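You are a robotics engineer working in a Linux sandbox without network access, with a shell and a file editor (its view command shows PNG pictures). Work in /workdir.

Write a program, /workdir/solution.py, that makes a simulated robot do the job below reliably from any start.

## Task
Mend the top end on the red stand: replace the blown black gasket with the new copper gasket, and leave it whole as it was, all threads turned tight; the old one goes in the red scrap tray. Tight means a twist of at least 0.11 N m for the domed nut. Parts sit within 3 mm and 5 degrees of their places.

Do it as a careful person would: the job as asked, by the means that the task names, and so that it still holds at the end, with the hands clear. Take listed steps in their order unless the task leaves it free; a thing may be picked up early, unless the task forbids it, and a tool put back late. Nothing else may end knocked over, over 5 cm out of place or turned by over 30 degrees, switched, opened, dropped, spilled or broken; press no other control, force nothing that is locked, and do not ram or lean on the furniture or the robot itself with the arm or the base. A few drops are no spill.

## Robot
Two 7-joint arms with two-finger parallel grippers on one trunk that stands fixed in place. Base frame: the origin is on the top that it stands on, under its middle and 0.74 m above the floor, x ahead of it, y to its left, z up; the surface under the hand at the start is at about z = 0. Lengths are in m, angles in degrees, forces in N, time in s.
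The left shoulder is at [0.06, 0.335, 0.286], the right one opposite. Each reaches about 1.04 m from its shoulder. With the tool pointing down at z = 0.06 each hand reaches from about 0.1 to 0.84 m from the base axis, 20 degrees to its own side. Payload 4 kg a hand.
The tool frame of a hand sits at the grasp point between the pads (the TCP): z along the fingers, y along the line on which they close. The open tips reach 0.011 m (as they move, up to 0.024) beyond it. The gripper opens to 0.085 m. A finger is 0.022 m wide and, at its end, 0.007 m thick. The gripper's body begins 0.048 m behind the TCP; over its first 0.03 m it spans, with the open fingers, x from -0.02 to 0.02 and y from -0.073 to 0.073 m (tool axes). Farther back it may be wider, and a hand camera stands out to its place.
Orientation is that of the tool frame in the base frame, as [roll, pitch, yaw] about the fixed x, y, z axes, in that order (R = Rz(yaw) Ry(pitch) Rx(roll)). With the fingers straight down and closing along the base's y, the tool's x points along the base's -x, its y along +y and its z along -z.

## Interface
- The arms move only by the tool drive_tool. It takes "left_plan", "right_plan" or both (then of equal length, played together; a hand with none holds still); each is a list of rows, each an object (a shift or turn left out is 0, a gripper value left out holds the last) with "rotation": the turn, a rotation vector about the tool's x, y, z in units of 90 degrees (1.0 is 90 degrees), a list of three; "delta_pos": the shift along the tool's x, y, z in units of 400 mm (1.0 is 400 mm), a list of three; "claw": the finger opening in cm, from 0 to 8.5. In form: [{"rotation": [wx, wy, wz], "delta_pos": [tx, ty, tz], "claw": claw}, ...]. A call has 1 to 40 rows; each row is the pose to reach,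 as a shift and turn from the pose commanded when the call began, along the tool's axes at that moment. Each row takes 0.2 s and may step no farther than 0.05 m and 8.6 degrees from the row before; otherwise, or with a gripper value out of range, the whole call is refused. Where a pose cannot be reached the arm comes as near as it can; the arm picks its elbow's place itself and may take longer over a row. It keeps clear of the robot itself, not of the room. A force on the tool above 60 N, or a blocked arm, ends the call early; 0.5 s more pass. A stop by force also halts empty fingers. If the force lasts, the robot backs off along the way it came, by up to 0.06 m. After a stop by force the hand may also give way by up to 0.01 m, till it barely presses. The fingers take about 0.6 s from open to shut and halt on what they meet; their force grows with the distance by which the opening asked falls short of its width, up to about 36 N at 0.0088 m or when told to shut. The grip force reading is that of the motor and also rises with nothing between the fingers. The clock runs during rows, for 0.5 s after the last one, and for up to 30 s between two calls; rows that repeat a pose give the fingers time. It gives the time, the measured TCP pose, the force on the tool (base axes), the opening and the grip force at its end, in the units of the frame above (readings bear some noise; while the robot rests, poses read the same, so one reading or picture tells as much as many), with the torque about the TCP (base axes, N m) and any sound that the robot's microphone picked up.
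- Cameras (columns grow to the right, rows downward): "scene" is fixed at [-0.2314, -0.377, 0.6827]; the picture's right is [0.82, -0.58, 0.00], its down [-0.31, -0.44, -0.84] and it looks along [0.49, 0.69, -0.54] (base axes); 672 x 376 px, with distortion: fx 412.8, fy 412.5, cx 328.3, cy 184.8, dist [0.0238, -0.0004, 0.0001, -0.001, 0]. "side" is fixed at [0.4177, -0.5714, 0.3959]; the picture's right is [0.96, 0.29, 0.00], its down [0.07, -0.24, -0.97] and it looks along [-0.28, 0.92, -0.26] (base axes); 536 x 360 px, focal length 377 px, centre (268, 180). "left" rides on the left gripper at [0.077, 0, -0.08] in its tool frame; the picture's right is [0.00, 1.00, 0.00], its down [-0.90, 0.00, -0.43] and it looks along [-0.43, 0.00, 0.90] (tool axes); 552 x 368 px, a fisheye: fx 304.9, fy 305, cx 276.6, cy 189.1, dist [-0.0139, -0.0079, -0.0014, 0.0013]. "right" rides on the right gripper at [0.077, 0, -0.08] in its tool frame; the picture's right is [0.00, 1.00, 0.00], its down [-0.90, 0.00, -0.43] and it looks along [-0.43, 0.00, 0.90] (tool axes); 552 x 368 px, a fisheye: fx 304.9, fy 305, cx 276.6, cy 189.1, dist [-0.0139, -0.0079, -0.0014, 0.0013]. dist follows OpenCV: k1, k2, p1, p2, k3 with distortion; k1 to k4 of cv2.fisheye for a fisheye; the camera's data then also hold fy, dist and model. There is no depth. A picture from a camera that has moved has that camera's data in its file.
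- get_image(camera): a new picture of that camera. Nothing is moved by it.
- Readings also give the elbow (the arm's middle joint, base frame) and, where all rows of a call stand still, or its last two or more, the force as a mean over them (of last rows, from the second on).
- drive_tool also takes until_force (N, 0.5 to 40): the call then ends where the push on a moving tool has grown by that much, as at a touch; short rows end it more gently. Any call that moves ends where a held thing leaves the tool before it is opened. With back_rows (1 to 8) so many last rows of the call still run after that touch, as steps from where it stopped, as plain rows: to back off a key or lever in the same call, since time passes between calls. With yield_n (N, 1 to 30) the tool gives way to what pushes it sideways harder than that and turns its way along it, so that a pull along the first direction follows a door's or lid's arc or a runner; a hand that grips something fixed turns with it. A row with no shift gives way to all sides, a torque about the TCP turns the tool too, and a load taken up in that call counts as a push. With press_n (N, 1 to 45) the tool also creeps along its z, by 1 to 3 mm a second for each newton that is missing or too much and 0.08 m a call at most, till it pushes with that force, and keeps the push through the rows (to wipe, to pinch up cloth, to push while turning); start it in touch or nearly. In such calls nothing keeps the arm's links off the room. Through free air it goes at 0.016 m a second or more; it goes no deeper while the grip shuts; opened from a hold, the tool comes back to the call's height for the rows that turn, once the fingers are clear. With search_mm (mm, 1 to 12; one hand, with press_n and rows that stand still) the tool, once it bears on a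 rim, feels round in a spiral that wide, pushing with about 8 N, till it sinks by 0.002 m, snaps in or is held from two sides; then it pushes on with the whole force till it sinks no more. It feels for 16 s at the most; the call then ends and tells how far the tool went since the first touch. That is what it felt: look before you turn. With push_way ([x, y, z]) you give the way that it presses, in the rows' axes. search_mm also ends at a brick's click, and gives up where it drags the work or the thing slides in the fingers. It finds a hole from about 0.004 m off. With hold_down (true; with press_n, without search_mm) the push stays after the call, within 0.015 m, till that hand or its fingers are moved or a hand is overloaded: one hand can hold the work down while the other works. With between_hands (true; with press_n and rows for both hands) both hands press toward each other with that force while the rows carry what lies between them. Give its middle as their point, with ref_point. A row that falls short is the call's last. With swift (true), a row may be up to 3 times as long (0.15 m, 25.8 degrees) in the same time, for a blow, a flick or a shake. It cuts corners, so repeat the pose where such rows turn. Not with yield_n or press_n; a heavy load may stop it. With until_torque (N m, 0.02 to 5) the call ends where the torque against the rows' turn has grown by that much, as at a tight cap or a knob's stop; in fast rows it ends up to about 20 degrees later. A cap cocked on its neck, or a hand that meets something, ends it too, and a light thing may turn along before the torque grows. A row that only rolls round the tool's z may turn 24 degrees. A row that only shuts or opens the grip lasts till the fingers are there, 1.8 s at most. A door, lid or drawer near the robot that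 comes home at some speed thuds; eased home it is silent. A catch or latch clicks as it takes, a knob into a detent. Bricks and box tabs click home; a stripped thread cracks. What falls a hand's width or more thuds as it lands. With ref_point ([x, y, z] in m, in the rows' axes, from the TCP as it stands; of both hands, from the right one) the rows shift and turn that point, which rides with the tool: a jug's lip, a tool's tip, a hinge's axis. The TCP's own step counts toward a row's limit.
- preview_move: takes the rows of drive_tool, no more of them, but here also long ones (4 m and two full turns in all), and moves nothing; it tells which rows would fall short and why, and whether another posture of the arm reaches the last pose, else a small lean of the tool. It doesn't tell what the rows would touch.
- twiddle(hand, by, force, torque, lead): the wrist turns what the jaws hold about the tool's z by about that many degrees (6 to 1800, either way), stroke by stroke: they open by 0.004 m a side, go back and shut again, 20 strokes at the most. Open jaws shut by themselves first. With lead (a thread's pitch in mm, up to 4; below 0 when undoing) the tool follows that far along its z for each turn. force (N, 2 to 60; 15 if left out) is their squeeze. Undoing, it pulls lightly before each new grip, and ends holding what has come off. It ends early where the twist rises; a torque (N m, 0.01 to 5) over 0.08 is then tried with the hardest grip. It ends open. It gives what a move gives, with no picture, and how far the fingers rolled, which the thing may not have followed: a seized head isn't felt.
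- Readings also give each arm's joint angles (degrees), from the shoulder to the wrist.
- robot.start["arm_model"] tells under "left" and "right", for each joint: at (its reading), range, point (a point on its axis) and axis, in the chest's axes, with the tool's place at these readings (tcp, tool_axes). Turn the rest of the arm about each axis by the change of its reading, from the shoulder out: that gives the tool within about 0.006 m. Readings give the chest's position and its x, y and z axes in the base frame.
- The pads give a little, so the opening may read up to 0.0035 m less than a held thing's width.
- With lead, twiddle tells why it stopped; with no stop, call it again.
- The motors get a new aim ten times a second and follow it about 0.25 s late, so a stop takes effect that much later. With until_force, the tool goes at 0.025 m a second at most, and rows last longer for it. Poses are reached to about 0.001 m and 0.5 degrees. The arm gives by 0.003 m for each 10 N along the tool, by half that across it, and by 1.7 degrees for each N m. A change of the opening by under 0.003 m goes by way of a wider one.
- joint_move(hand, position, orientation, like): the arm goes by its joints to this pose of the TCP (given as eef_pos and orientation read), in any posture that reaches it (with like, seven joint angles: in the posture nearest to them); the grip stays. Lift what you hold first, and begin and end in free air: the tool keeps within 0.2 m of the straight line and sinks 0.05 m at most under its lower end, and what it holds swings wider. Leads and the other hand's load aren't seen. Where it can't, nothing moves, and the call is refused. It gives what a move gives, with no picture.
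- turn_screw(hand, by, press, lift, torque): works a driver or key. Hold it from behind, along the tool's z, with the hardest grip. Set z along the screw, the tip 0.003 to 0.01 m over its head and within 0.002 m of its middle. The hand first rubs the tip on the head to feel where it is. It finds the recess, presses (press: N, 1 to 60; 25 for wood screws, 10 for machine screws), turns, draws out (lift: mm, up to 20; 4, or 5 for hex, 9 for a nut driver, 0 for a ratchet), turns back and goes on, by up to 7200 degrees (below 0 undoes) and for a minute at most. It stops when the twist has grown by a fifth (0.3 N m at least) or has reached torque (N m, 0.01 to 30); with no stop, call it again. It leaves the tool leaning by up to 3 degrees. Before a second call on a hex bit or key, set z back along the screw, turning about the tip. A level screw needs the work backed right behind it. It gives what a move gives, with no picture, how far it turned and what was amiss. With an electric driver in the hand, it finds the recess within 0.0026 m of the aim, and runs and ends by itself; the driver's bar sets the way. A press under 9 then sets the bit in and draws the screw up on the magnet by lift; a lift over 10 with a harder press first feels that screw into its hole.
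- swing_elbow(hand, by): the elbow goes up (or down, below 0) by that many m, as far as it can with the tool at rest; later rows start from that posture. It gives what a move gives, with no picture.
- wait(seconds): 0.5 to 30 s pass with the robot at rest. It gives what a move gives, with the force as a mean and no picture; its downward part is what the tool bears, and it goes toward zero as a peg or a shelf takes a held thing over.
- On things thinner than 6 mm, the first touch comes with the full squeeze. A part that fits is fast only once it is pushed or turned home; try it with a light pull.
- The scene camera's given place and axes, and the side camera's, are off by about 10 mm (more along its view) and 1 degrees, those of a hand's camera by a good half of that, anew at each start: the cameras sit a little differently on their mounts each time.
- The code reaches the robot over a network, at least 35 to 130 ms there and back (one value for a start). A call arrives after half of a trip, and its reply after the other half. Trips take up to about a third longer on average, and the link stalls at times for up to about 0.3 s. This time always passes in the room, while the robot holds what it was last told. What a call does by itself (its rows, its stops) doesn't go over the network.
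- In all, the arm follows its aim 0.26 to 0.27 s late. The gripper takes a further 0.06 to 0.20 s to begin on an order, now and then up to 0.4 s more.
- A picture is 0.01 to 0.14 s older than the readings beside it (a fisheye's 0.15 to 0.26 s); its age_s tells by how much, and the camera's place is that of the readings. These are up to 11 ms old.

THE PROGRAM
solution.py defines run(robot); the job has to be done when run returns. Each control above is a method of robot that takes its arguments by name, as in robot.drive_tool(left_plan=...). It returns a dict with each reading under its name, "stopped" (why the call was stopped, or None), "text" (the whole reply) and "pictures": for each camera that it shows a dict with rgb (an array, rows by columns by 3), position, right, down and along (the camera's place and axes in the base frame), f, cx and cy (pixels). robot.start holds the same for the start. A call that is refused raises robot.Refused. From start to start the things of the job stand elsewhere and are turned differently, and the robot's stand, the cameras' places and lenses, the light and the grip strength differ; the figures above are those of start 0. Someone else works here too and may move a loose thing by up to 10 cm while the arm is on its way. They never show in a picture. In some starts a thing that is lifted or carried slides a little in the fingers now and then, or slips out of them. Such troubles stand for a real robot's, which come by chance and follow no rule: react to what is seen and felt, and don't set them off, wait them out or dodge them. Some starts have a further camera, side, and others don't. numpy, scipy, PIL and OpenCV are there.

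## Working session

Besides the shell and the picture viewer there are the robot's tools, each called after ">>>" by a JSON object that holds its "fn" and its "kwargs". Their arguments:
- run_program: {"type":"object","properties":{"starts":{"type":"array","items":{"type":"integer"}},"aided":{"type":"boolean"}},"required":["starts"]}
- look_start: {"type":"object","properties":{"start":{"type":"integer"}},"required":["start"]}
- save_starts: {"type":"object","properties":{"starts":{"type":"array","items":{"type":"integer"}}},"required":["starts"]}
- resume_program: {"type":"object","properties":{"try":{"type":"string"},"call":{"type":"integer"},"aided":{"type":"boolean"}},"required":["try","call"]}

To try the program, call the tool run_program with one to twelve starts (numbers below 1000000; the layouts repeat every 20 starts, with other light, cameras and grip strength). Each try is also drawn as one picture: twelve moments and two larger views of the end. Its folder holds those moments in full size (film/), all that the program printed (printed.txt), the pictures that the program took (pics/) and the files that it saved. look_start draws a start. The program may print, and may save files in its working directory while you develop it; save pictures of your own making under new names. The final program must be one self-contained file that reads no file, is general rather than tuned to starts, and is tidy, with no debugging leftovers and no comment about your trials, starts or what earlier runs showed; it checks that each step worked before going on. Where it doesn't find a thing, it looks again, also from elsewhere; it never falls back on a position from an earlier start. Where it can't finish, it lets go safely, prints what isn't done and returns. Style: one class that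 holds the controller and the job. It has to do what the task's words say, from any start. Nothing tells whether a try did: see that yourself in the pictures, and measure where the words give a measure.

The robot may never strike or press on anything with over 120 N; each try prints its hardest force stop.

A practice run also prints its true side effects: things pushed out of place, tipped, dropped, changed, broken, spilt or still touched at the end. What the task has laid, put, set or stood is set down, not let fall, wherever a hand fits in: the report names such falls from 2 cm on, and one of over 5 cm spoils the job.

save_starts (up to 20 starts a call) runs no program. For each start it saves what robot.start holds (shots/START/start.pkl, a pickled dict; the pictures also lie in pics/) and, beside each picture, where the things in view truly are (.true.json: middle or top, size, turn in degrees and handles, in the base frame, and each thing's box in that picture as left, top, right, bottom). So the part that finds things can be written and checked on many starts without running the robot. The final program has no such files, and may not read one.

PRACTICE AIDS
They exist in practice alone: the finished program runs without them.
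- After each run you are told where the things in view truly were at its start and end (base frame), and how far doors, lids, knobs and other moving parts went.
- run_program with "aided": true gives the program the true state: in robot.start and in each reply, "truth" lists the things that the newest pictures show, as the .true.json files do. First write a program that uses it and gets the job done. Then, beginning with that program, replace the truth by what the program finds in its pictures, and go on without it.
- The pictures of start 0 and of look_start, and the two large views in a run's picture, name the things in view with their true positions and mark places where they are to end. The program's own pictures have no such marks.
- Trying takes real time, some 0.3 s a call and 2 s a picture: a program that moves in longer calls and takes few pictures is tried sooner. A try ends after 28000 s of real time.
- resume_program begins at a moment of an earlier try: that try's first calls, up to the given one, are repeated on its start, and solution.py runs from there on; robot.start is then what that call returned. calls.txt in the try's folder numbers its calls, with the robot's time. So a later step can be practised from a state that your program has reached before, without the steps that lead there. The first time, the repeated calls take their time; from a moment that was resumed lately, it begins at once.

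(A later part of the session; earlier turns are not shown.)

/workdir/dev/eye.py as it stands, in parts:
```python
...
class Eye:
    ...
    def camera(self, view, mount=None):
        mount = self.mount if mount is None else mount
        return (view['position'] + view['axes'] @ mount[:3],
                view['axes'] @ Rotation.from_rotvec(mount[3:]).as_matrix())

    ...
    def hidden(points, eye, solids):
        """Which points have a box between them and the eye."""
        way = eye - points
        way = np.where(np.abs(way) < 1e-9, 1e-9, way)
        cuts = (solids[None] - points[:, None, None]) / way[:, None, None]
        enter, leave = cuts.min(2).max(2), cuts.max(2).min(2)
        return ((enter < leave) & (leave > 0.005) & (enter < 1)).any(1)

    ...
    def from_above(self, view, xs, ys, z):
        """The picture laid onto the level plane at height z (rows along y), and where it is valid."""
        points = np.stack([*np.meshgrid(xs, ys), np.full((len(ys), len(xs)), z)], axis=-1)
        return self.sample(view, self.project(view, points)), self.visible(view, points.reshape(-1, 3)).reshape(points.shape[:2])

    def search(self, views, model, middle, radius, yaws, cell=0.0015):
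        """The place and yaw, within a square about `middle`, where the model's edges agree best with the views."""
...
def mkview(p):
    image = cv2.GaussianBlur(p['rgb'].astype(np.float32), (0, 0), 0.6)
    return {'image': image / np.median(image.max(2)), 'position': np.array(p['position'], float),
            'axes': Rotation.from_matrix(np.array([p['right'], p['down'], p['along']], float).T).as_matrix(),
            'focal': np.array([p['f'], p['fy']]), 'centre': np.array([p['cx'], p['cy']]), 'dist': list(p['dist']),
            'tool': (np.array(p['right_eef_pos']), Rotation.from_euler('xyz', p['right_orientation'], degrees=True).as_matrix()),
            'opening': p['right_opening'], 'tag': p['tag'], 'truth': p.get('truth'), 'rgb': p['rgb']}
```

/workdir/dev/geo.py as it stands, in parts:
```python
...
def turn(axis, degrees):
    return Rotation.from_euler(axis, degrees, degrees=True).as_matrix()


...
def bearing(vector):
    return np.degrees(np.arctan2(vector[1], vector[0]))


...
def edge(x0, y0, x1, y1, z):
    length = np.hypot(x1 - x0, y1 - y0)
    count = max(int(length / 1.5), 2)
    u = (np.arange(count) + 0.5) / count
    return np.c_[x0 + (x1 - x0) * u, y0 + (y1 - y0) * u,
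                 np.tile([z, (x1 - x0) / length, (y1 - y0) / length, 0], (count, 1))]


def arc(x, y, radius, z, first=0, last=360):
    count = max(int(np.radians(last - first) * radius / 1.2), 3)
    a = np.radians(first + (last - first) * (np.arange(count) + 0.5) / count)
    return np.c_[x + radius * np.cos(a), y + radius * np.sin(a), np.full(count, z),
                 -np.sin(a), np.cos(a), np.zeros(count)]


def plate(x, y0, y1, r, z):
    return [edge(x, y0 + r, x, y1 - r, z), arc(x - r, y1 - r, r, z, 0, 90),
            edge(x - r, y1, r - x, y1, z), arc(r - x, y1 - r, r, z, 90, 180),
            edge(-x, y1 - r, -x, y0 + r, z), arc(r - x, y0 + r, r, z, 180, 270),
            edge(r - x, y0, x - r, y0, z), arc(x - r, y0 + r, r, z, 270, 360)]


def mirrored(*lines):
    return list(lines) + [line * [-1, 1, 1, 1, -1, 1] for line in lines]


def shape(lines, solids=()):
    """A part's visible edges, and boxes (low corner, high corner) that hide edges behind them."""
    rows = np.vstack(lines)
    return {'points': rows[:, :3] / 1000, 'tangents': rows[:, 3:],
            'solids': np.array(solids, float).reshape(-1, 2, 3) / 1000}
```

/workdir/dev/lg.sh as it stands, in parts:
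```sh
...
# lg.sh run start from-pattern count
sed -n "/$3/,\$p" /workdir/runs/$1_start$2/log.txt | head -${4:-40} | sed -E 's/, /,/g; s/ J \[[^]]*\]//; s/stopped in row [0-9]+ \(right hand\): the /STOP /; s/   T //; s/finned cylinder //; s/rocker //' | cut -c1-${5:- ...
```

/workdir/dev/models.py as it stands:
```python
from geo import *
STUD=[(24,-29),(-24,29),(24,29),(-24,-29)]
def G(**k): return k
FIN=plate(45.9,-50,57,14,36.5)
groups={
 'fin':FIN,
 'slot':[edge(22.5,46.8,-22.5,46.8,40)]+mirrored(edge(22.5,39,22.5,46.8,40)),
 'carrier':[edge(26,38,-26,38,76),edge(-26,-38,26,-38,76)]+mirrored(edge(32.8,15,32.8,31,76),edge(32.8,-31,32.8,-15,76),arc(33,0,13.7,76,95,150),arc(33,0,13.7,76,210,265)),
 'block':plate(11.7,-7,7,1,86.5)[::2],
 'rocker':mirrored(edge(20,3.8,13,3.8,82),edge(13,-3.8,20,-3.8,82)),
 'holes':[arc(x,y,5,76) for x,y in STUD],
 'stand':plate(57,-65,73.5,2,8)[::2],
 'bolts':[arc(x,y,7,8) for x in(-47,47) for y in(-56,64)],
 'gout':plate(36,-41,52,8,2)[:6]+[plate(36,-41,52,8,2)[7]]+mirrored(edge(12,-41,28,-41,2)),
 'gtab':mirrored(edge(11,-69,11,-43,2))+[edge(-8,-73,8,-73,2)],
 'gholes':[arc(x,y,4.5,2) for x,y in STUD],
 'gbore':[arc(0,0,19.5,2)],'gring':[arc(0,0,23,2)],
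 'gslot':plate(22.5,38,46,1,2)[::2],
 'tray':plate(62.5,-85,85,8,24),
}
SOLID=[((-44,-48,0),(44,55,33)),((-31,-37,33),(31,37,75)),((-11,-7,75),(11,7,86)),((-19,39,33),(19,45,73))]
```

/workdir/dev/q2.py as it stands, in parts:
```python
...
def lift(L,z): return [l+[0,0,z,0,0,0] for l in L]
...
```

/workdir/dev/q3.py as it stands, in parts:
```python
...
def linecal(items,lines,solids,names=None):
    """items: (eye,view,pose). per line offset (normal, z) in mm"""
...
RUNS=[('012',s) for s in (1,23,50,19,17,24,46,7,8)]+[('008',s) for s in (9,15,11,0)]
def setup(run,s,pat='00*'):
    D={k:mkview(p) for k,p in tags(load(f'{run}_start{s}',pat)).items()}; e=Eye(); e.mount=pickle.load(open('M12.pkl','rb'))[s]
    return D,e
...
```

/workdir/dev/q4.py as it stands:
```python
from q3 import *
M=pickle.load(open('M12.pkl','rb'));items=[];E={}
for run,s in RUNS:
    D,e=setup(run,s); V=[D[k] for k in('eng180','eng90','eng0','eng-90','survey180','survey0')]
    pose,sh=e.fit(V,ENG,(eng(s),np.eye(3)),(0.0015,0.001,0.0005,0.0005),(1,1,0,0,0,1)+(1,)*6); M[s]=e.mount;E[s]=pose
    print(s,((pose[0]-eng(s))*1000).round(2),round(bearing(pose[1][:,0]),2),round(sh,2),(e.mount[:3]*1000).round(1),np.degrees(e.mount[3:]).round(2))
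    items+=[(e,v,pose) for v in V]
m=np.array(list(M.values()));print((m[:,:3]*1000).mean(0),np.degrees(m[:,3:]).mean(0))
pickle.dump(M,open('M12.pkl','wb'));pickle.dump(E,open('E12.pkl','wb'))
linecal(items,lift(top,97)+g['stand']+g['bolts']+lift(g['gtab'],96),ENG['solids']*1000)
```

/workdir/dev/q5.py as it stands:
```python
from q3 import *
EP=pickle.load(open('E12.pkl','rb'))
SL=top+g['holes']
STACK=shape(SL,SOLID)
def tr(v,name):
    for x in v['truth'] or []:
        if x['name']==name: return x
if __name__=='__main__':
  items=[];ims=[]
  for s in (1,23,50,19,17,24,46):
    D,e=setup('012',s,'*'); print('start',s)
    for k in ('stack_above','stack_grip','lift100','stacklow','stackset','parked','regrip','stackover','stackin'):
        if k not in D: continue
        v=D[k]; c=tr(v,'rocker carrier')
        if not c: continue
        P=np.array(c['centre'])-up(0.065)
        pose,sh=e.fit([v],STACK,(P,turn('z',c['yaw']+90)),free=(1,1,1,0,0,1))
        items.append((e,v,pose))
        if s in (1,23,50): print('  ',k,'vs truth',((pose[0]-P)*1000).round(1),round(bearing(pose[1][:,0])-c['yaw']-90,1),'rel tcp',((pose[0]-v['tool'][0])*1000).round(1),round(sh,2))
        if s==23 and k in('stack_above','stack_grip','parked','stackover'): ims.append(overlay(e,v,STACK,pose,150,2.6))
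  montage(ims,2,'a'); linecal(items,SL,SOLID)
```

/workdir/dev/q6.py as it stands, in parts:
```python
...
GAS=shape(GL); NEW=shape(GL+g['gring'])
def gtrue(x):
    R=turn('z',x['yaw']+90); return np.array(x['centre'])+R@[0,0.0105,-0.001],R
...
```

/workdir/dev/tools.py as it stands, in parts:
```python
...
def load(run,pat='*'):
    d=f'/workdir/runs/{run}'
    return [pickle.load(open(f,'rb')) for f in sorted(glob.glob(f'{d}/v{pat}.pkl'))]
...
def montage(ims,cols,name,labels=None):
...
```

View /workdir/pics/a.png

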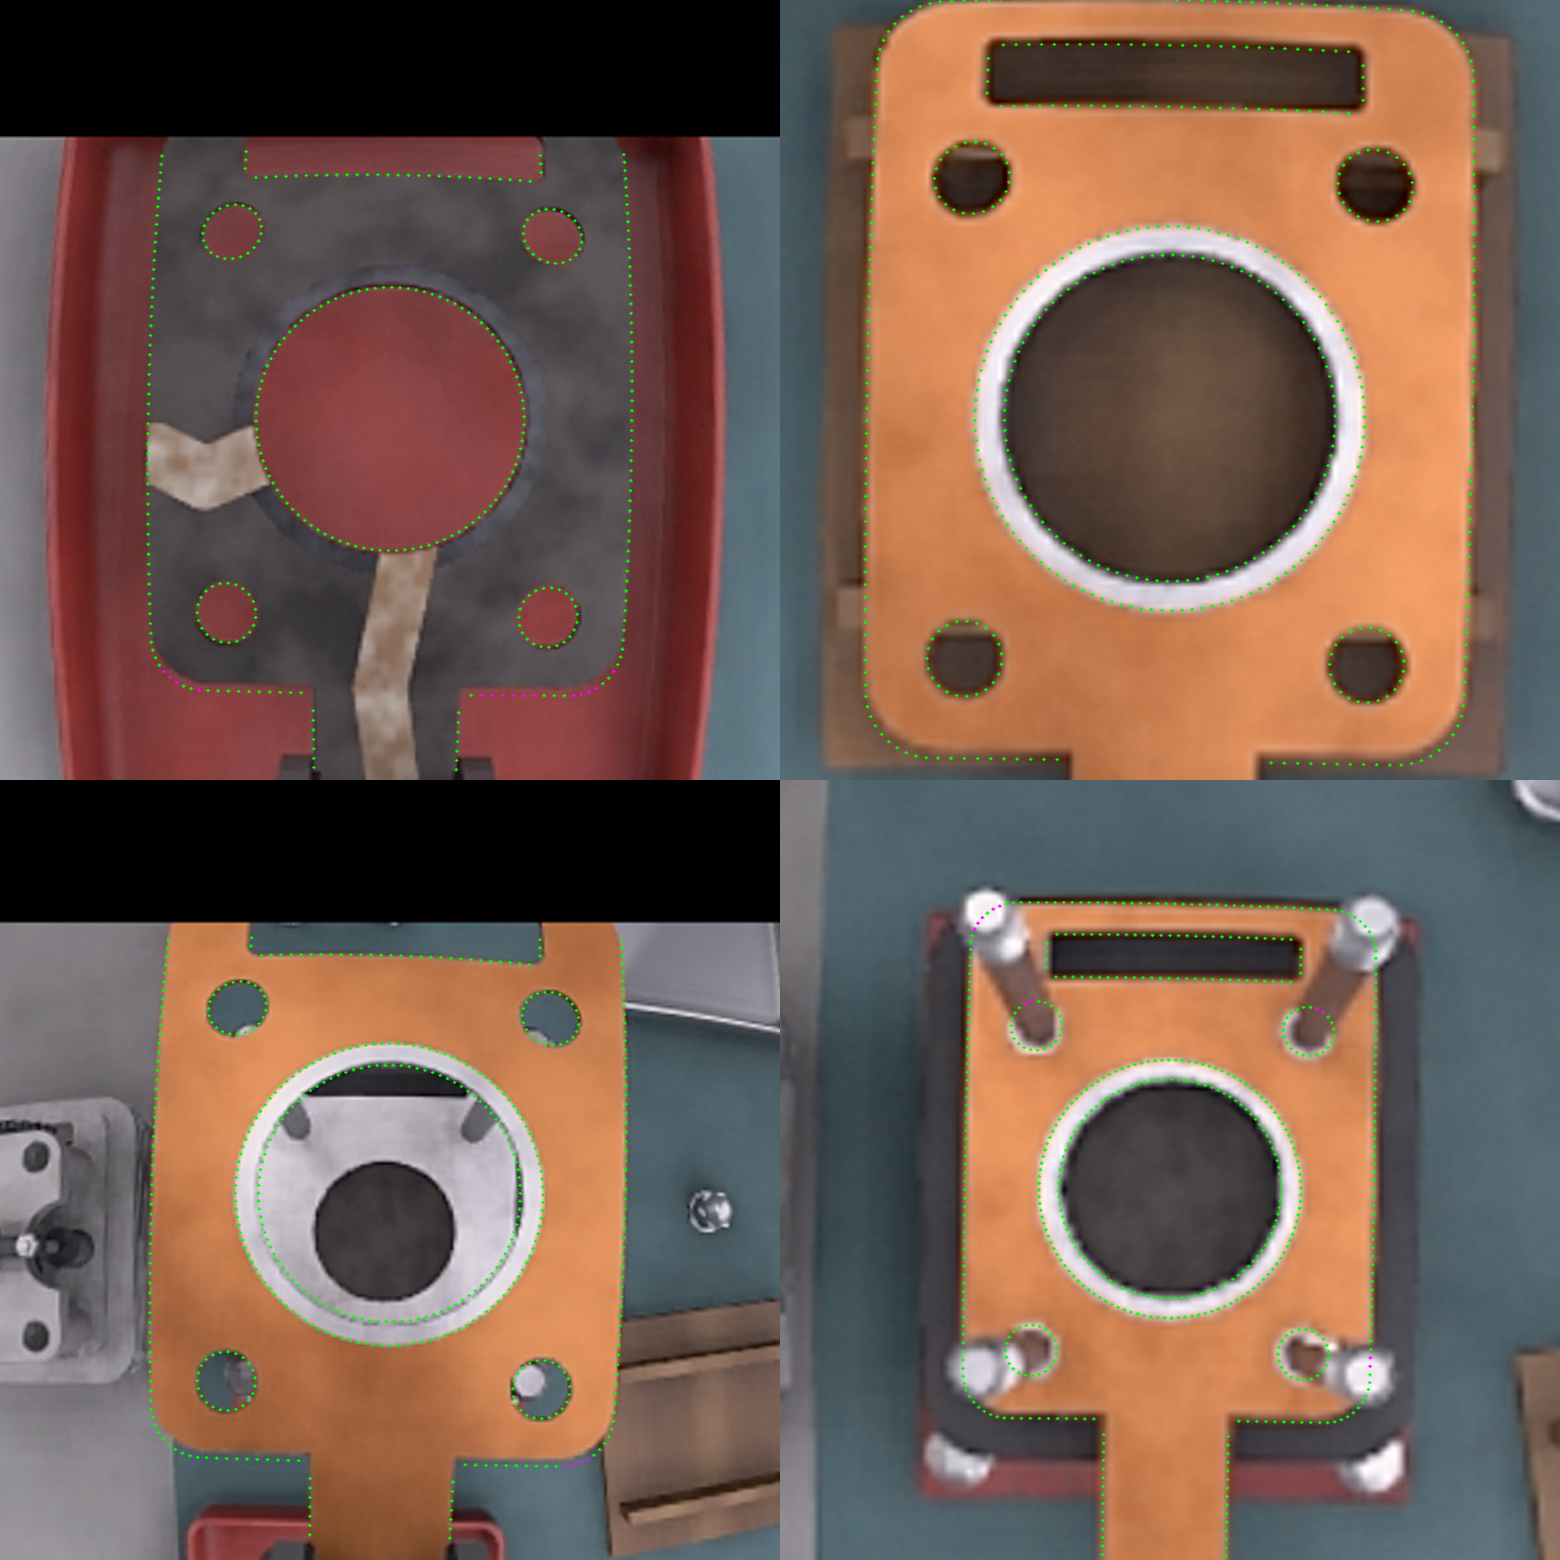

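```bash
cd /workdir/dev; python3 - <<'E'
s=open('models.py').read()
s=s.replace("plate(36,-41,52,8,2)[:6]+[plate(36,-41,52,8,2)[7]]+mirrored(edge(12,-41,28,-41,2))","plate(36,-40,52,9,2)[:6]+[plate(36,-40,52,9,2)[7]]+mirrored(edge(12,-40,27,-40,2))").replace("edge(-8,-73,8,-73,2)","edge(-8,-72.6,8,-72.6,2)").replace("arc(x,y,4.5,2)","arc(x,y,4.8,2)").replace("19.5","19.9").replace("plate(22.5,38,46,1,2)","plate(22.5,38,46.6,1,2)").replace("edge(11,-69,11,-43,2)","edge(11,-69,11,-42,2)")
open('models.py','w').write(s)
E
cat > q7.py <<'E'
from q6 import *
DATA={s:setup(run,s,'*' if s in(1,23,50,17) else '00*') for run,s in RUNS}
def trial(stand,bolts):
    m=shape(lift(top,97)+stand+bolts+lift(g['gtab'],96),ENG['solids']*1000); ms=[];bs=[];shs=[]
    for s,(D,e0) in DATA.items():
        e=Eye(); e.mount=e0.mount.copy(); V=[D[k] for k in('eng180','eng90','eng0','eng-90','survey180','survey0')]
        pose,sh=e.fit(V,m,EP[s],(0.0015,0.001,0.0005,0.0005),(1,1,0,0,0,1)+(1,)*6); ms.append(e.mount); shs.append(sh)
        for k,mod in (('old_up',GAS),('new_over',NEW),('new_up',NEW),('old_tray',GAS)):
            if k in D:
                P,R=gtrue(tr(D[k],'new copper gasket' if 'new' in k else 'blown black gasket')); p,_=e.fit([D[k]],mod,(P,R),free=(1,1,1,0,0,1)); bs.append(p[0]-P-(pose[0]-eng(s)))
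    ms=np.array(ms); print((ms[:,:3]*1000).mean(0).round(2),np.degrees(ms[:,3:]).mean(0).round(2),'share',np.mean(shs).round(3),'bias',(np.mean(bs,0)*1000).round(2),(np.std(bs,0)*1000).round(2))
trial(g['stand'],g['bolts'])
trial(plate(58,-66,74,2,8)[::2],[arc(x,y,7,8) for x in(-48,48) for y in(-56,64)])
trial(plate(58,-66,74,2,8)[::2],[])
trial(plate(58,-66.5,74.5,2,8)[::2],[])
trial(plate(57,-65,73.5,2,8)[::2],[])
trial(plate(56,-64,72.5,2,8)[::2],[])
E
python3 q7.py
```

```text
[-1.12 -1.   -2.22] [-0.33 -0.03  0.01] share 0.849 bias [0.   0.72 0.05] [0.56 0.34 0.32]
[-1.06 -0.45 -2.33] [-0.21 -0.05  0.03] share 0.877 bias [0.01 0.38 0.33] [0.62 0.32 0.36]
[-1.04 -0.45 -2.33] [-0.2  -0.05  0.03] share 0.884 bias [0.05 0.39 0.33] [0.6  0.3  0.36]
[-1.06 -0.35 -2.44] [-0.18 -0.05  0.03] share 0.881 bias [0.04 0.33 0.5 ] [0.61 0.29 0.43]
[-1.14 -1.07 -2.22] [-0.34 -0.03  0.04] share 0.866 bias [0.05 0.73 0.03] [0.54 0.33 0.31]
[-1.25 -1.55 -2.3 ] [-0.47 -0.01  0.05] share 0.808 bias [-0.01  1.13 -0.18] [0.54 0.39 0.37]
```

```bash
cd /workdir/dev; sed -i "s/plate(57,-65,73.5,2,8)/plate(58,-66,74,2,8)/; s/for x in(-47,47)/for x in(-48,48)/" models.py; python3 q4.py | head -14 | tail -1; cat > q8.py <<'E'
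from q6 import *
ims=[];L=[]
for run,s in RUNS[:12]:
    D,e=setup(run,s); V=[D[k] for k in('survey180','survey0','eng180','eng90','eng0','eng-90')]
    E=eng(s); xs=E[0]+np.arange(-0.28,0.28,0.002); ys=E[1]+np.arange(-0.33,0.33,0.002)
    X=np.stack([*np.meshgrid(xs,ys),np.zeros((len(ys),len(xs)))],-1).reshape(-1,3)
    S=[]
    for v in V:
        im,ok=e.from_above(v,xs,ys,0.0); ok&=~e.hidden(X-E,e.camera(v)[0]-E,ENG['solids']).reshape(ok.shape)
        S.append(np.where(ok[...,None],im,np.nan))
    m=np.nan_to_num(np.nanmedian(S,0)); ims.append(np.rot90(np.clip(m*130,0,255).astype(np.uint8))[:,::-1]); L.append(s)
montage(ims,4,'a',L)
E
python3 q8.py 2>/dev/null
```

```text
[-1.05390879 -0.45114379 -2.32949361] [-0.20431428 -0.05105597  0.02960245]
```

View /workdir/pics/a.png

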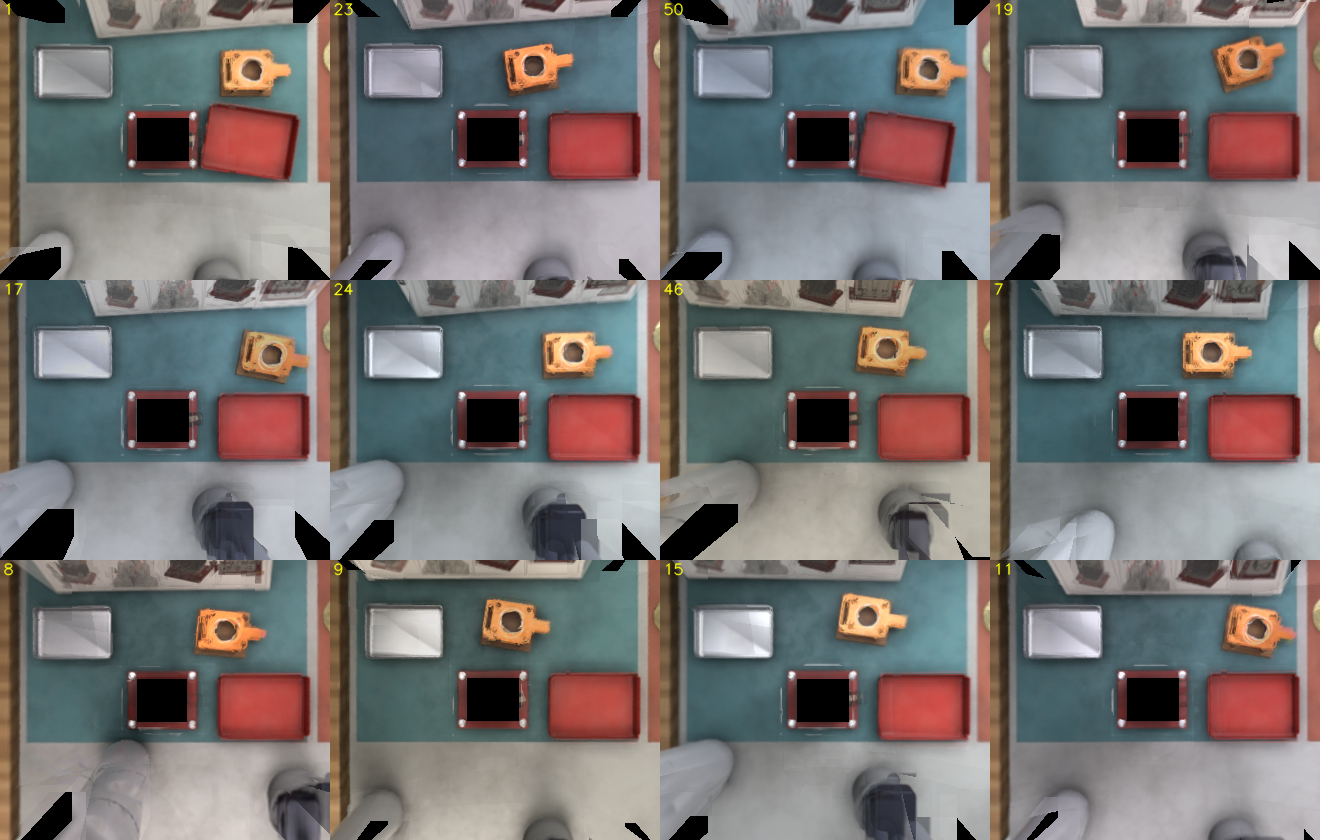

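```bash
cd /workdir/dev; cat > q9.py <<'E'
from q6 import *
import json
TL=plate(62.5,-85,85,8,24); TRAY=shape(TL)
def things(s):
    T={}
    for f in glob.glob(f'/workdir/shots/{s%20}/pics/*.true.json'):
        for x in json.load(open(f))['things']: T[x['name']]=x
    return T
if __name__=='__main__':
  items=[]
  for run,s in RUNS:
    D,e=setup(run,s); E=eng(s); T=things(s); out=[s]
    for k in('survey180','survey0'):
        v=D[k]; t=time.time()
        P,R=gtrue(T['new copper gasket']); pose,sc=e.search([v],NEW,E+up(0.02),0.33,np.arange(-180,180,7.5),0.002); pose,sh=e.fit([v],NEW,pose)
        pose2,sc2=e.search([v],NEW,E+[0,0.3,0.02],0.25,np.arange(-180,180,7.5),0.002); _,sh2=e.fit([v],NEW,pose2)
        im,ok=e.from_above(v,pose[0][0]+np.array([-0.028,0.028]),pose[0][1]+np.array([0,0.01]),0.022); c=im.mean((0,1))
        out+=['G',((pose[0]-P)*1000)[:2].round().tolist(),round(sc,2),round(sh,2),'false',round(sc2,2),round(sh2,2),(c/c[1])[[0,2]].round(2).tolist()]
    print(*out); out=[' ']
    for k in('survey180','survey0'):
        v=D[k]
        P=np.array(T['scrap tray']['top'])*[1,1,0]; pose,sc=e.search([v],TRAY,E,0.33,np.arange(-90,90,5),0.002); pose,sh=e.fit([v],TRAY,pose)
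        im,ok=e.from_above(v,P[0]+np.array([-0.028,0.028]),P[1]+np.array([0,0.01]),0.004); c=im.mean((0,1))
        im,ok=e.from_above(v,E[0]+np.array([0.05,0.06]),E[1]+np.array([-0.33,-0.34]),0.004); c2=im.mean((0,1))
        out+=['T',((pose[0]-P)*1000)[:2].round().tolist(),round(sc,2),round(sh,2),(c/c[1])[[0,2]].round(2).tolist(),(c2/c2[1])[[0,2]].round(2).tolist()]
        items.append((e,v,(P,turn('z',T['scrap tray']['yaw']+90))))
    print(*out)
  linecal(items,TL,[])
E
python3 q9.py | sed -E 's/([0-9]\.[0-9]{2})[0-9]+/\1/g; s/\.0([],])/\1/g'
```

```text
1 G [-0, -1] 0.87 0.99 false 0.26 0.49 [1.35, 0.64] G [-1, -1] 0.86 1.0 false 0.26 0.42 [1.51, 0.56]
  T [-0, -0] 0.91 0.66 [2.11, 0.93] [1.52, 0.85] T [0, 1] 0.87 0.81 [2.45, 0.91] [1.61, 0.82]
23 G [4, -1] 0.8 0.98 false 0.24 0.51 [1.69, 0.58] G [2, -0] 0.81 0.99 false 0.25 0.53 [1.76, 0.56]
  T [1, -0] 0.92 0.88 [2.38, 1] [1.63, 0.92] T [4, -0] 0.92 0.99 [2.50, 0.99] [1.66, 0.91]
50 G [-1, 1] 0.81 0.98 false 0.26 0.43 [1.42, 0.66] G [-1, 1] 0.8 0.98 false 0.26 0.48 [1.58, 0.58]
  T [-3, 5] 0.86 0.57 [2.07, 1.02] [1.37, 0.99] T [1, 3] 0.84 0.78 [2.25, 1] [1.45, 0.95]
19 G [-0, -0] 0.83 1.0 false 0.28 0.44 [1.60, 0.60] G [-0, -0] 0.81 0.99 false 0.27 0.49 [1.72, 0.56]
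  T [0, 1] 0.93 0.85 [2.36, 0.97] [1.54, 0.89] T [1, 1] 0.94 0.78 [2.17, 0.98] [1.57, 0.88]
17 G [1, 1] 0.75 0.99 false 0.25 0.47 [1.17, 0.64] G [0, 0] 0.75 1.0 false 0.25 0.55 [1.64, 0.56]
  T [1, 1] 0.93 0.82 [2.30, 0.97] [1.46, 0.93] T [1, 1] 0.93 0.99 [2.25, 0.98] [1.50, 0.91]
24 G [-0, 0] 0.86 0.99 false 0.28 0.54 [1.28, 0.68] G [-1, 0] 0.84 0.99 false 0.25 0.47 [1.64, 0.52]
  T [-1, 1] 0.94 0.71 [2.29, 0.94] [1.47, 0.88] T [-0, 0] 0.9 0.94 [2.53, 0.93] [1.51, 0.87]
46 G [0, 0] 0.84 0.98 false 0.24 0.44 [1.20, 0.61] G [-0, -0] 0.84 0.98 false 0.25 0.42 [1.74, 0.47]
  T [0, -0] 0.94 0.91 [2.25, 0.87] [1.57, 0.81] T [-0, -0] 0.85 0.91 [2.24, 0.87] [1.59, 0.81]
7 G [0, -1] 0.85 0.98 false 0.27 0.53 [1.34, 0.66] G [-1, -1] 0.86 1.0 false 0.23 0.42 [1.57, 0.55]
  T [-2, -1] 0.95 0.7 [2.11, 0.98] [1.45, 0.91] T [-1, -1] 0.93 0.8 [2.54, 0.93] [1.50, 0.87]
8 G [-0, -1] 0.85 1.0 false 0.24 0.46 [1.67, 0.52] G [-1, -0] 0.84 0.97 false 0.25 0.51 [1.80, 0.5]
  T [-0, -1] 0.94 0.99 [2.49, 0.92] [1.61, 0.86] T [-1, -0] 0.93 0.73 [2.14, 0.93] [1.58, 0.87]
9 G [1, -1] 0.84 0.98 false 0.24 0.46 [1.5, 0.57] G [-0, -1] 0.84 1.0 false 0.25 0.5 [1.60, 0.52]
  T [-0, 0] 0.91 0.84 [2.33, 0.87] [1.62, 0.80] T [0, -1] 0.93 0.97 [2.25, 0.88] [1.62, 0.80]
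15 G [-0, -0] 0.86 0.96 false 0.26 0.53 [1.28, 0.68] G [-0, -1] 0.86 0.97 false 0.24 0.44 [1.65, 0.55]
  T [1, 1] 0.93 0.71 [2.40, 0.93] [1.50, 0.88] T [2, 0] 0.92 0.96 [2.50, 0.92] [1.54, 0.87]
11 G [2, 0] 0.84 0.99 false 0.26 0.5 [1.47, 0.64] G [2, 0] 0.83 0.99 false 0.24 0.43 [1.72, 0.56]
  T [-0, 1] 0.93 0.75 [2.26, 0.98] [1.59, 0.91] T [3, 1] 0.93 0.99 [2.46, 0.97] [1.62, 0.89]
0 G [0, 0] 0.77 1.0 false 0.24 0.58 [1.16, 0.68] G [2, 1] 0.81 0.99 false 0.24 0.49 [1.75, 0.5]
  T [0, -0] 0.93 0.88 [2.24, 0.88] [1.61, 0.81] T [3, 1] 0.91 0.82 [2.47, 0.86] [1.63, 0.81]
0 [62.5, -76.2, 24] [62.5, 76.2] n 2652 out 0.33 dz 0.66 w 0.99 in 0.61
1 [62.5, 77.6, 24] [55.1, 85] n 260 out -0.43 dz -0.58 w 0.99 in 0.70
2 [53.7, 85, 24] [-53.7, 85] n 1872 out -0.28 dz -1.36 w 1.00 in 0.79
3 [-55.1, 85, 24] [-62.5, 77.6] n 260 out -0.85 dz -1.71 w 0.97 in 0.68
4 [-62.5, 76.2, 24] [-62.5, -76.2] n 2636 out 0.14 dz -2.81 w 0.99 in 0.59
5 [-62.5, -77.6, 24] [-55.1, -85] n 251 out -0.55 dz -3.14 w 0.90 in 0.45
6 [-53.7, -85, 24] [53.7, -85] n 1872 out -0.65 dz -2.59 w 0.98 in 0.63
7 [55.1, -85, 24] [62.5, -77.6] n 260 out -0.52 dz -4.80 w 0.89 in 0.47
```

```bash
cd /workdir/dev; cat > q10.py <<'E'
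from q6 import *
ims=[];L=[]
for s in (1,23,50,17,24,46):
    _,e=setup('012',s,'000*')
    P=[mkview(p) for p in load(f'012_start{s}','*nutset*')]
    for v in P:
        c=v['tool'][0]; gr=np.arange(-0.03,0.03,0.00025)
        im,ok=e.from_above(v,c[0]+gr,c[1]+gr,0.008); ims.append(np.clip(im*110,0,255).astype(np.uint8)[::-1]); L.append(f"{s} h{bearing(v['tool'][1][:,0]):.0f}")
montage(ims,6,'a',L)
P=load('012_start1','*nut*'); K=[p for p in P if p['tag'] in('nutheld','nutlow','nutset','nutabove','nutgrip')]
montage([K[i]['rgb'] for i in (0,1,2,11,12,13)],3,'b',[K[i]['tag'] for i in (0,1,2,11,12,13)])
E
python3 q10.py
```

```text
(no output)
```

View /workdir/pics/a.png

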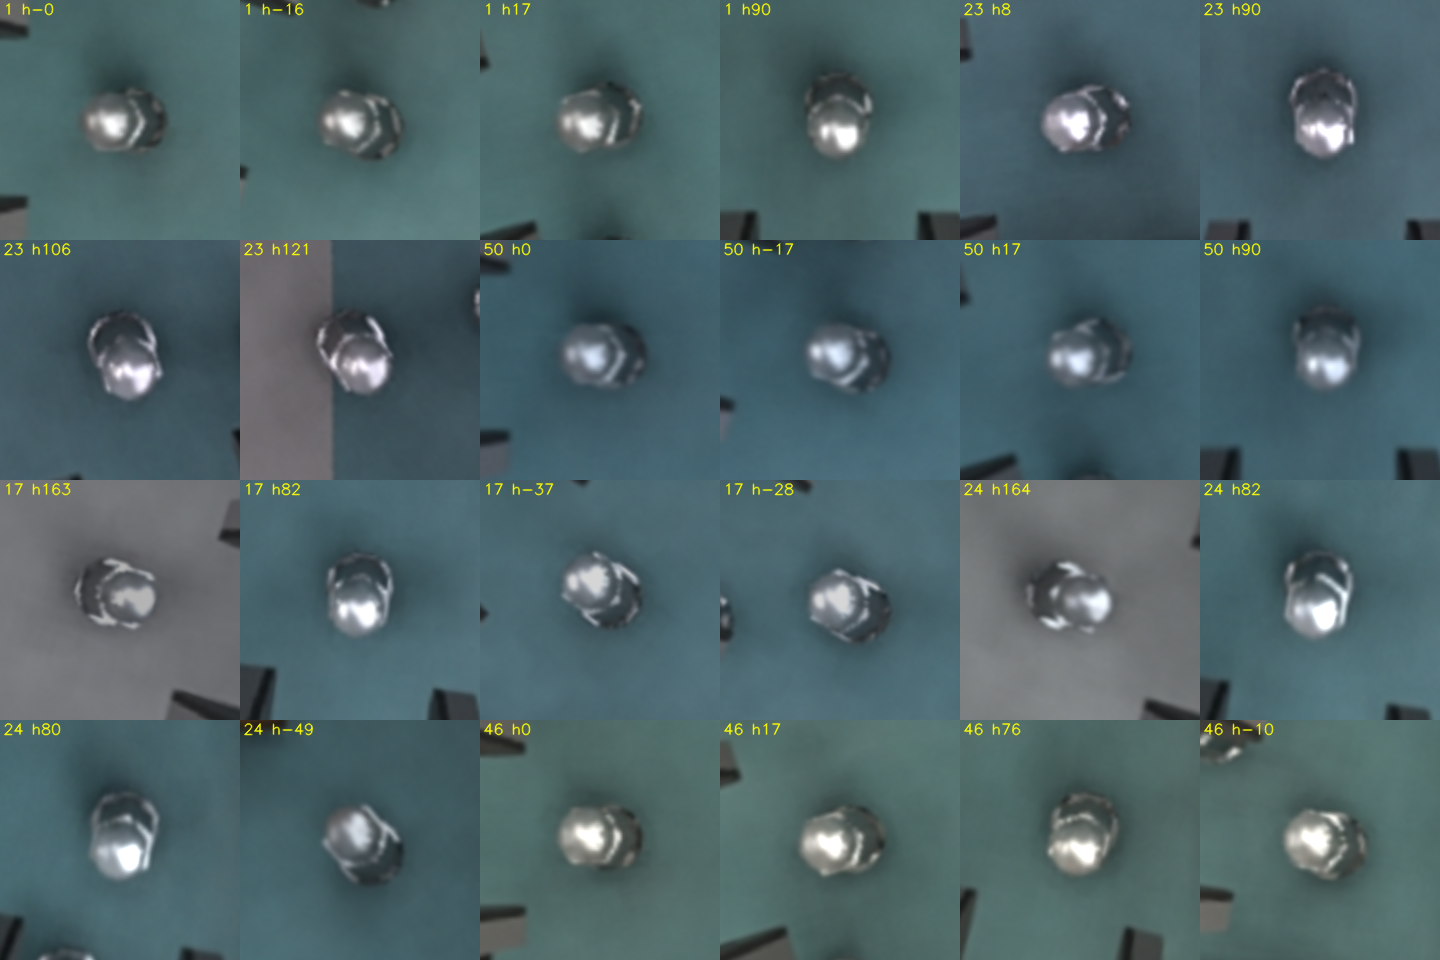

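View /workdir/pics/b.png

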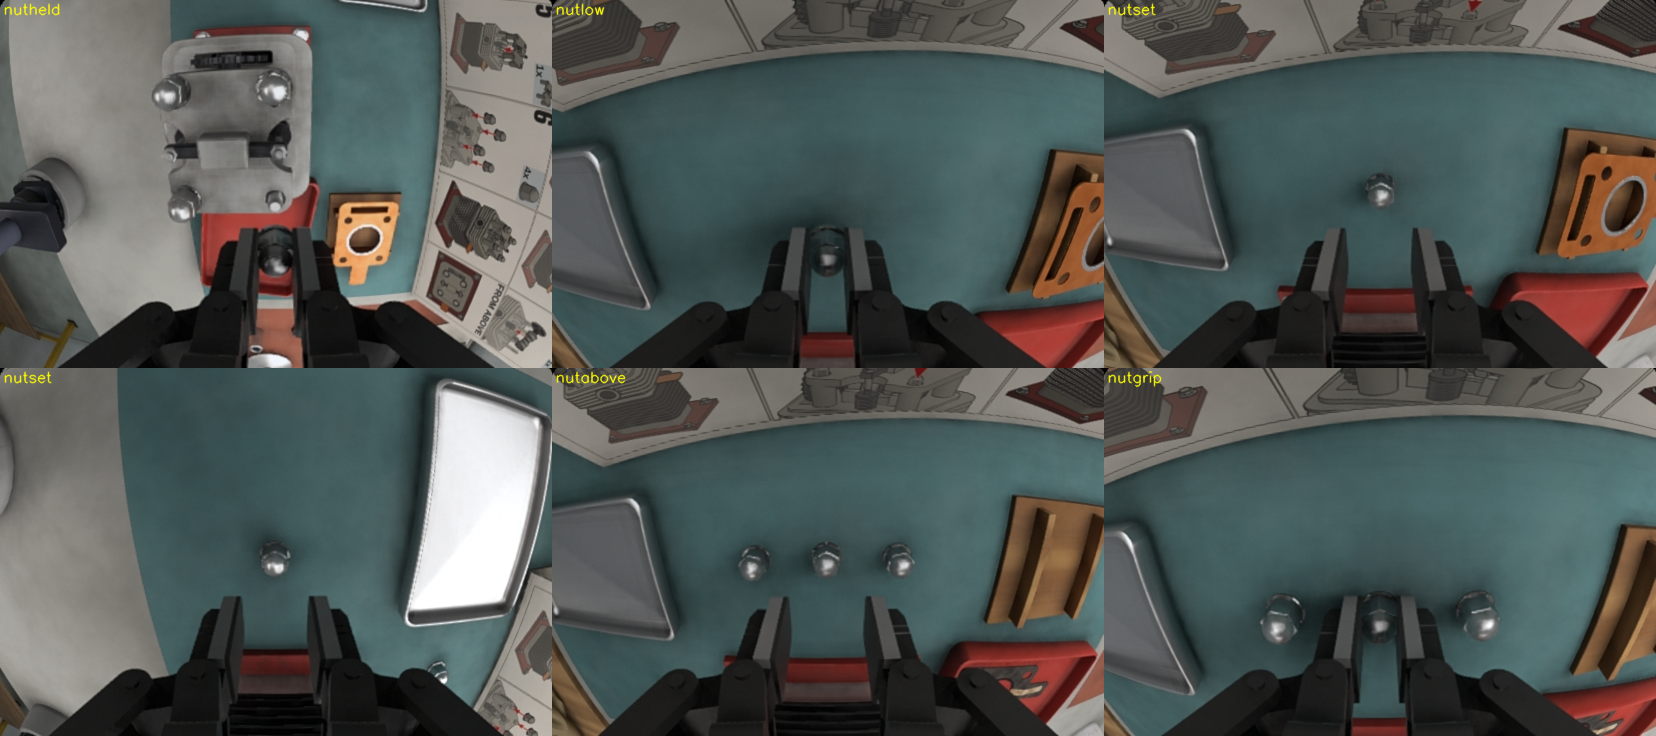

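```bash
cd /workdir; ls runs/007_start19 | grep -v pkl; grep -n -i -B6 -A8 -E "slip|left the|leaves" runs/007_start19/log.txt | sed -E 's/, /,/g; s/ J \[[^]]*\]//' | cut -c1-260 | head -50; grep -l -i -E "slip|left the" runs/*/log.txt runs/*/printed.txt runs/*/calls.txt; grep -h -o -E "stopped in row [0-9]+ \(right hand\): [a-z ]+" runs/*/log.txt | sed -E 's/row [0-9]+//' | sort | uniq -c
```

```text
calls.txt
film
film.png
log.txt
pics
printed.txt
solution.py
runs/012_start50/log.txt
      2 stopped in  (right hand): it sank and bears again
      9 stopped in  (right hand): the force on the tool changed by as mu
     93 stopped in  (right hand): the force on the tool changed by as muc
     10 stopped in  (right hand): the force on the tool changed by as much as was asked
      1 stopped in  (right hand): the held thing left the tool
     24 stopped in  (right hand): the torque grew by the amount asked
```

```bash
cd /workdir; grep -E "^(at|set|low|stack set|old at|old grip|tray low|new grip|new in|new mid|new down|stack in|stack mid|stack down|stack over|overstud|onstud|nut grip|grip|lift12|regrip) " runs/012_start23/log.txt | sed -E 's/, /,/g; s/ J \[[^]]*\]//; s/stopped in row [0-9]+ \(right hand\): the /STOP /' | cut -c1-190 | awk '!s[$1$2]++ || $1=="onstud"'; for s in 1 23 50; do grep -E "^(===|left)" -A1 runs/012_start$s/log.txt | grep -o -E "^=== .*| t [0-9.]+" | tr '\n' ' '; tail -12 runs/012_start$s/log.txt | grep -o " t [0-9.]*" | tail -1; done
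```

```text
at t 37.4 p [0.3094,0.0766,0.2007] e [0.4,0.6,0.2] [-0.3,0.1,0.1] h -90 F [0.5,0.1,0.6] M [0.03,-0.05,-0.02] op 0.0241 g 0.0 
low t 124.9 p [0.42,0.1232,0.0393] e [0.0,-1.8,-0.7] [-0.1,-0.0,0.3] h 8 F [0.4,-1.2,0.1] M [0.01,0.03,0.0] op 0.0139 g 30.7 
set t 126.7 p [0.4197,0.1244,0.0261] e [-0.3,-0.6,0.2] [-0.1,-0.0,0.3] h 8 F [-1.2,0.5,0.7] M [0.0,0.01,-0.01] op 0.0139 g 30.9 STOP force on the tool changed by as muc
grip t 432.3 p [0.2854,0.1071,0.1566] e [0.4,0.1,0.1] [-0.0,0.0,0.1] h 90 F [-0.8,-0.1,-0.1] M [0.04,-0.28,0.08] op 0.0652 g 30.8 
lift12 t 435.4 p [0.2851,0.1078,0.1689] e [0.1,0.8,0.4] [0.0,0.0,0.0] h 90 F [0.3,-0.2,-9.5] M [-0.04,0.0,0.03] op 0.0652 g 31.2 
stack set t 447.8 p [0.1495,0.1053,0.0616] e [-0.5,0.3,-2.5] [-0.0,0.0,0.1] h 90 F [-0.1,-0.4,-8.3] M [0.03,0.06,0.01] op 0.0652 g 30.8 STOP force on the tool changed by as muc
old at t 464.6 p [0.2846,0.0365,0.1106] e [-0.4,0.9,-2.8] [0.2,0.1,0.2] h 90 F [-0.5,0.6,0.4] M [0.0,-0.01,-0.03] op 0.0359 g 0.1 
old grip t 466.0 p [0.2847,0.0365,0.1106] e [-0.3,0.9,-2.8] [0.1,0.1,-0.3] h 90 F [-0.7,-0.4,0.8] M [-0.01,0.02,-0.01] op 0.0216 g 30.0 
tray low t 477.9 p [0.2713,-0.1384,0.03] e [-0.7,-0.0,0.3] [0.1,-0.0,-0.1] h 90 F [0.5,-0.2,0.9] M [-0.06,0.02,0.0] op 0.0216 g 30.6 STOP force on the tool changed by as mu
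new grip t 487.6 p [0.4332,-0.0405,0.0378] e [-0.1,-0.0,0.4] [0.0,-0.2,-0.1] h 100 F [0.1,0.8,-0.5] M [-0.05,-0.02,-0.01] op 0.0216 g 30.5 
new in t 495.5 p [0.2844,0.0353,0.1881] e [-0.6,-0.3,-0.3] [-0.0,0.2,0.1] h 90 F [0.4,0.4,-0.2] M [-0.03,-0.02,0.0] op 0.0216 g 31.0 
new mid t 496.8 p [0.2845,0.0355,0.1796] e [-0.5,-0.1,-0.2] [-0.0,0.1,0.1] h 90 F [0.6,-0.4,-0.7] M [-0.02,-0.02,0.0] op 0.0216 g 31.1 STOP force on the tool changed by as muc
new down t 499.2 p [0.2845,0.0355,0.1452] e [-0.5,-0.1,0.0] [-0.0,0.2,0.3] h 90 F [-1.5,-0.8,0.0] M [0.01,0.04,0.06] op 0.0216 g 30.7 STOP force on the tool changed by as muc
regrip t 510.6 p [0.1501,0.1047,0.0599] e [0.1,-0.3,0.4] [0.1,0.3,0.0] h 90 F [-0.5,2.3,-0.8] M [-0.07,0.18,-0.04] op 0.065 g 31.0 
stack over t 518.9 p [0.285,0.1063,0.25] e [0.0,-0.7,0.4] [-0.1,-0.1,0.0] h 90 F [-0.2,1.1,-9.3] M [-0.03,0.0,0.02] op 0.065 g 31.0 
stack in t 522.1 p [0.2846,0.1068,0.2262] e [-0.4,-0.2,-0.4] [-0.1,-0.1,0.0] h 90 F [0.0,-0.5,-9.8] M [-0.03,0.0,0.02] op 0.065 g 30.8 
stack mid t 524.8 p [0.2856,0.1064,0.1871] e [0.6,-0.6,0.5] [-0.1,-0.1,0.0] h 90 F [-0.8,0.0,-8.8] M [-0.04,0.02,-0.01] op 0.065 g 30.7 
stack down t 527.9 p [0.2856,0.1068,0.1576] e [0.6,-0.2,-2.5] [0.0,0.3,0.0] h 90 F [-0.2,-0.1,-8.3] M [0.03,0.0,-0.06] op 0.065 g 30.9 STOP force on the tool changed by as mu
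nut grip t 537.4 p [0.4199,0.1252,0.0259] e [-0.1,0.2,-1.6] [0.1,-0.1,0.1] h 8 F [1.3,0.7,2.1] M [-0.01,-0.01,0.0] op 0.014 g 31.1 
overstud t 543.0 p [0.3088,0.0772,0.2198] e [-0.2,1.2,-2.2] [-0.0,-0.1,-0.1] h 90 F [-0.3,0.8,0.3] M [0.01,0.05,-0.01] op 0.014 g 31.0 
onstud t 544.9 p [0.3089,0.0764,0.207] e [-0.1,0.4,0.2] [0.1,-0.1,-0.1] h 90 F [-0.8,-0.6,0.8] M [0.04,0.0,0.02] op 0.014 g 30.7 STOP force on the tool changed by as muc
onstud t 654.3 p [0.2612,0.1339,0.2086] e [0.2,-0.1,-0.1] [0.0,0.2,0.4] h 113 F [-0.6,0.0,-0.4] M [0.03,-0.02,-0.05] op 0.0141 g 30.7 STOP force on the tool changed by as muc
onstud t 788.7 p [0.309,0.1363,0.211] e [0.0,2.3,0.4] [0.8,0.0,0.0] h 90 F [1.9,1.8,1.2] M [-0.01,0.0,0.03] op 0.0141 g 30.7 STOP force on the tool changed by as muc
onstud t 909.1 p [0.2615,0.0756,0.2092] e [0.5,-0.4,0.2] [0.0,0.5,0.1] h 108 F [0.3,-0.6,0.8] M [0.02,0.02,0.02] op 0.0141 g 30.8 STOP force on the tool changed by as muc
=== STACK === OLD GASKET === NEW GASKET === STACK BACK === NUTS ON === STACK === OLD GASKET === NEW GASKET === STACK BACK === NUTS ON === STACK === OLD GASKET === NEW GASKET === STACK BACK === NUTS ON 
```

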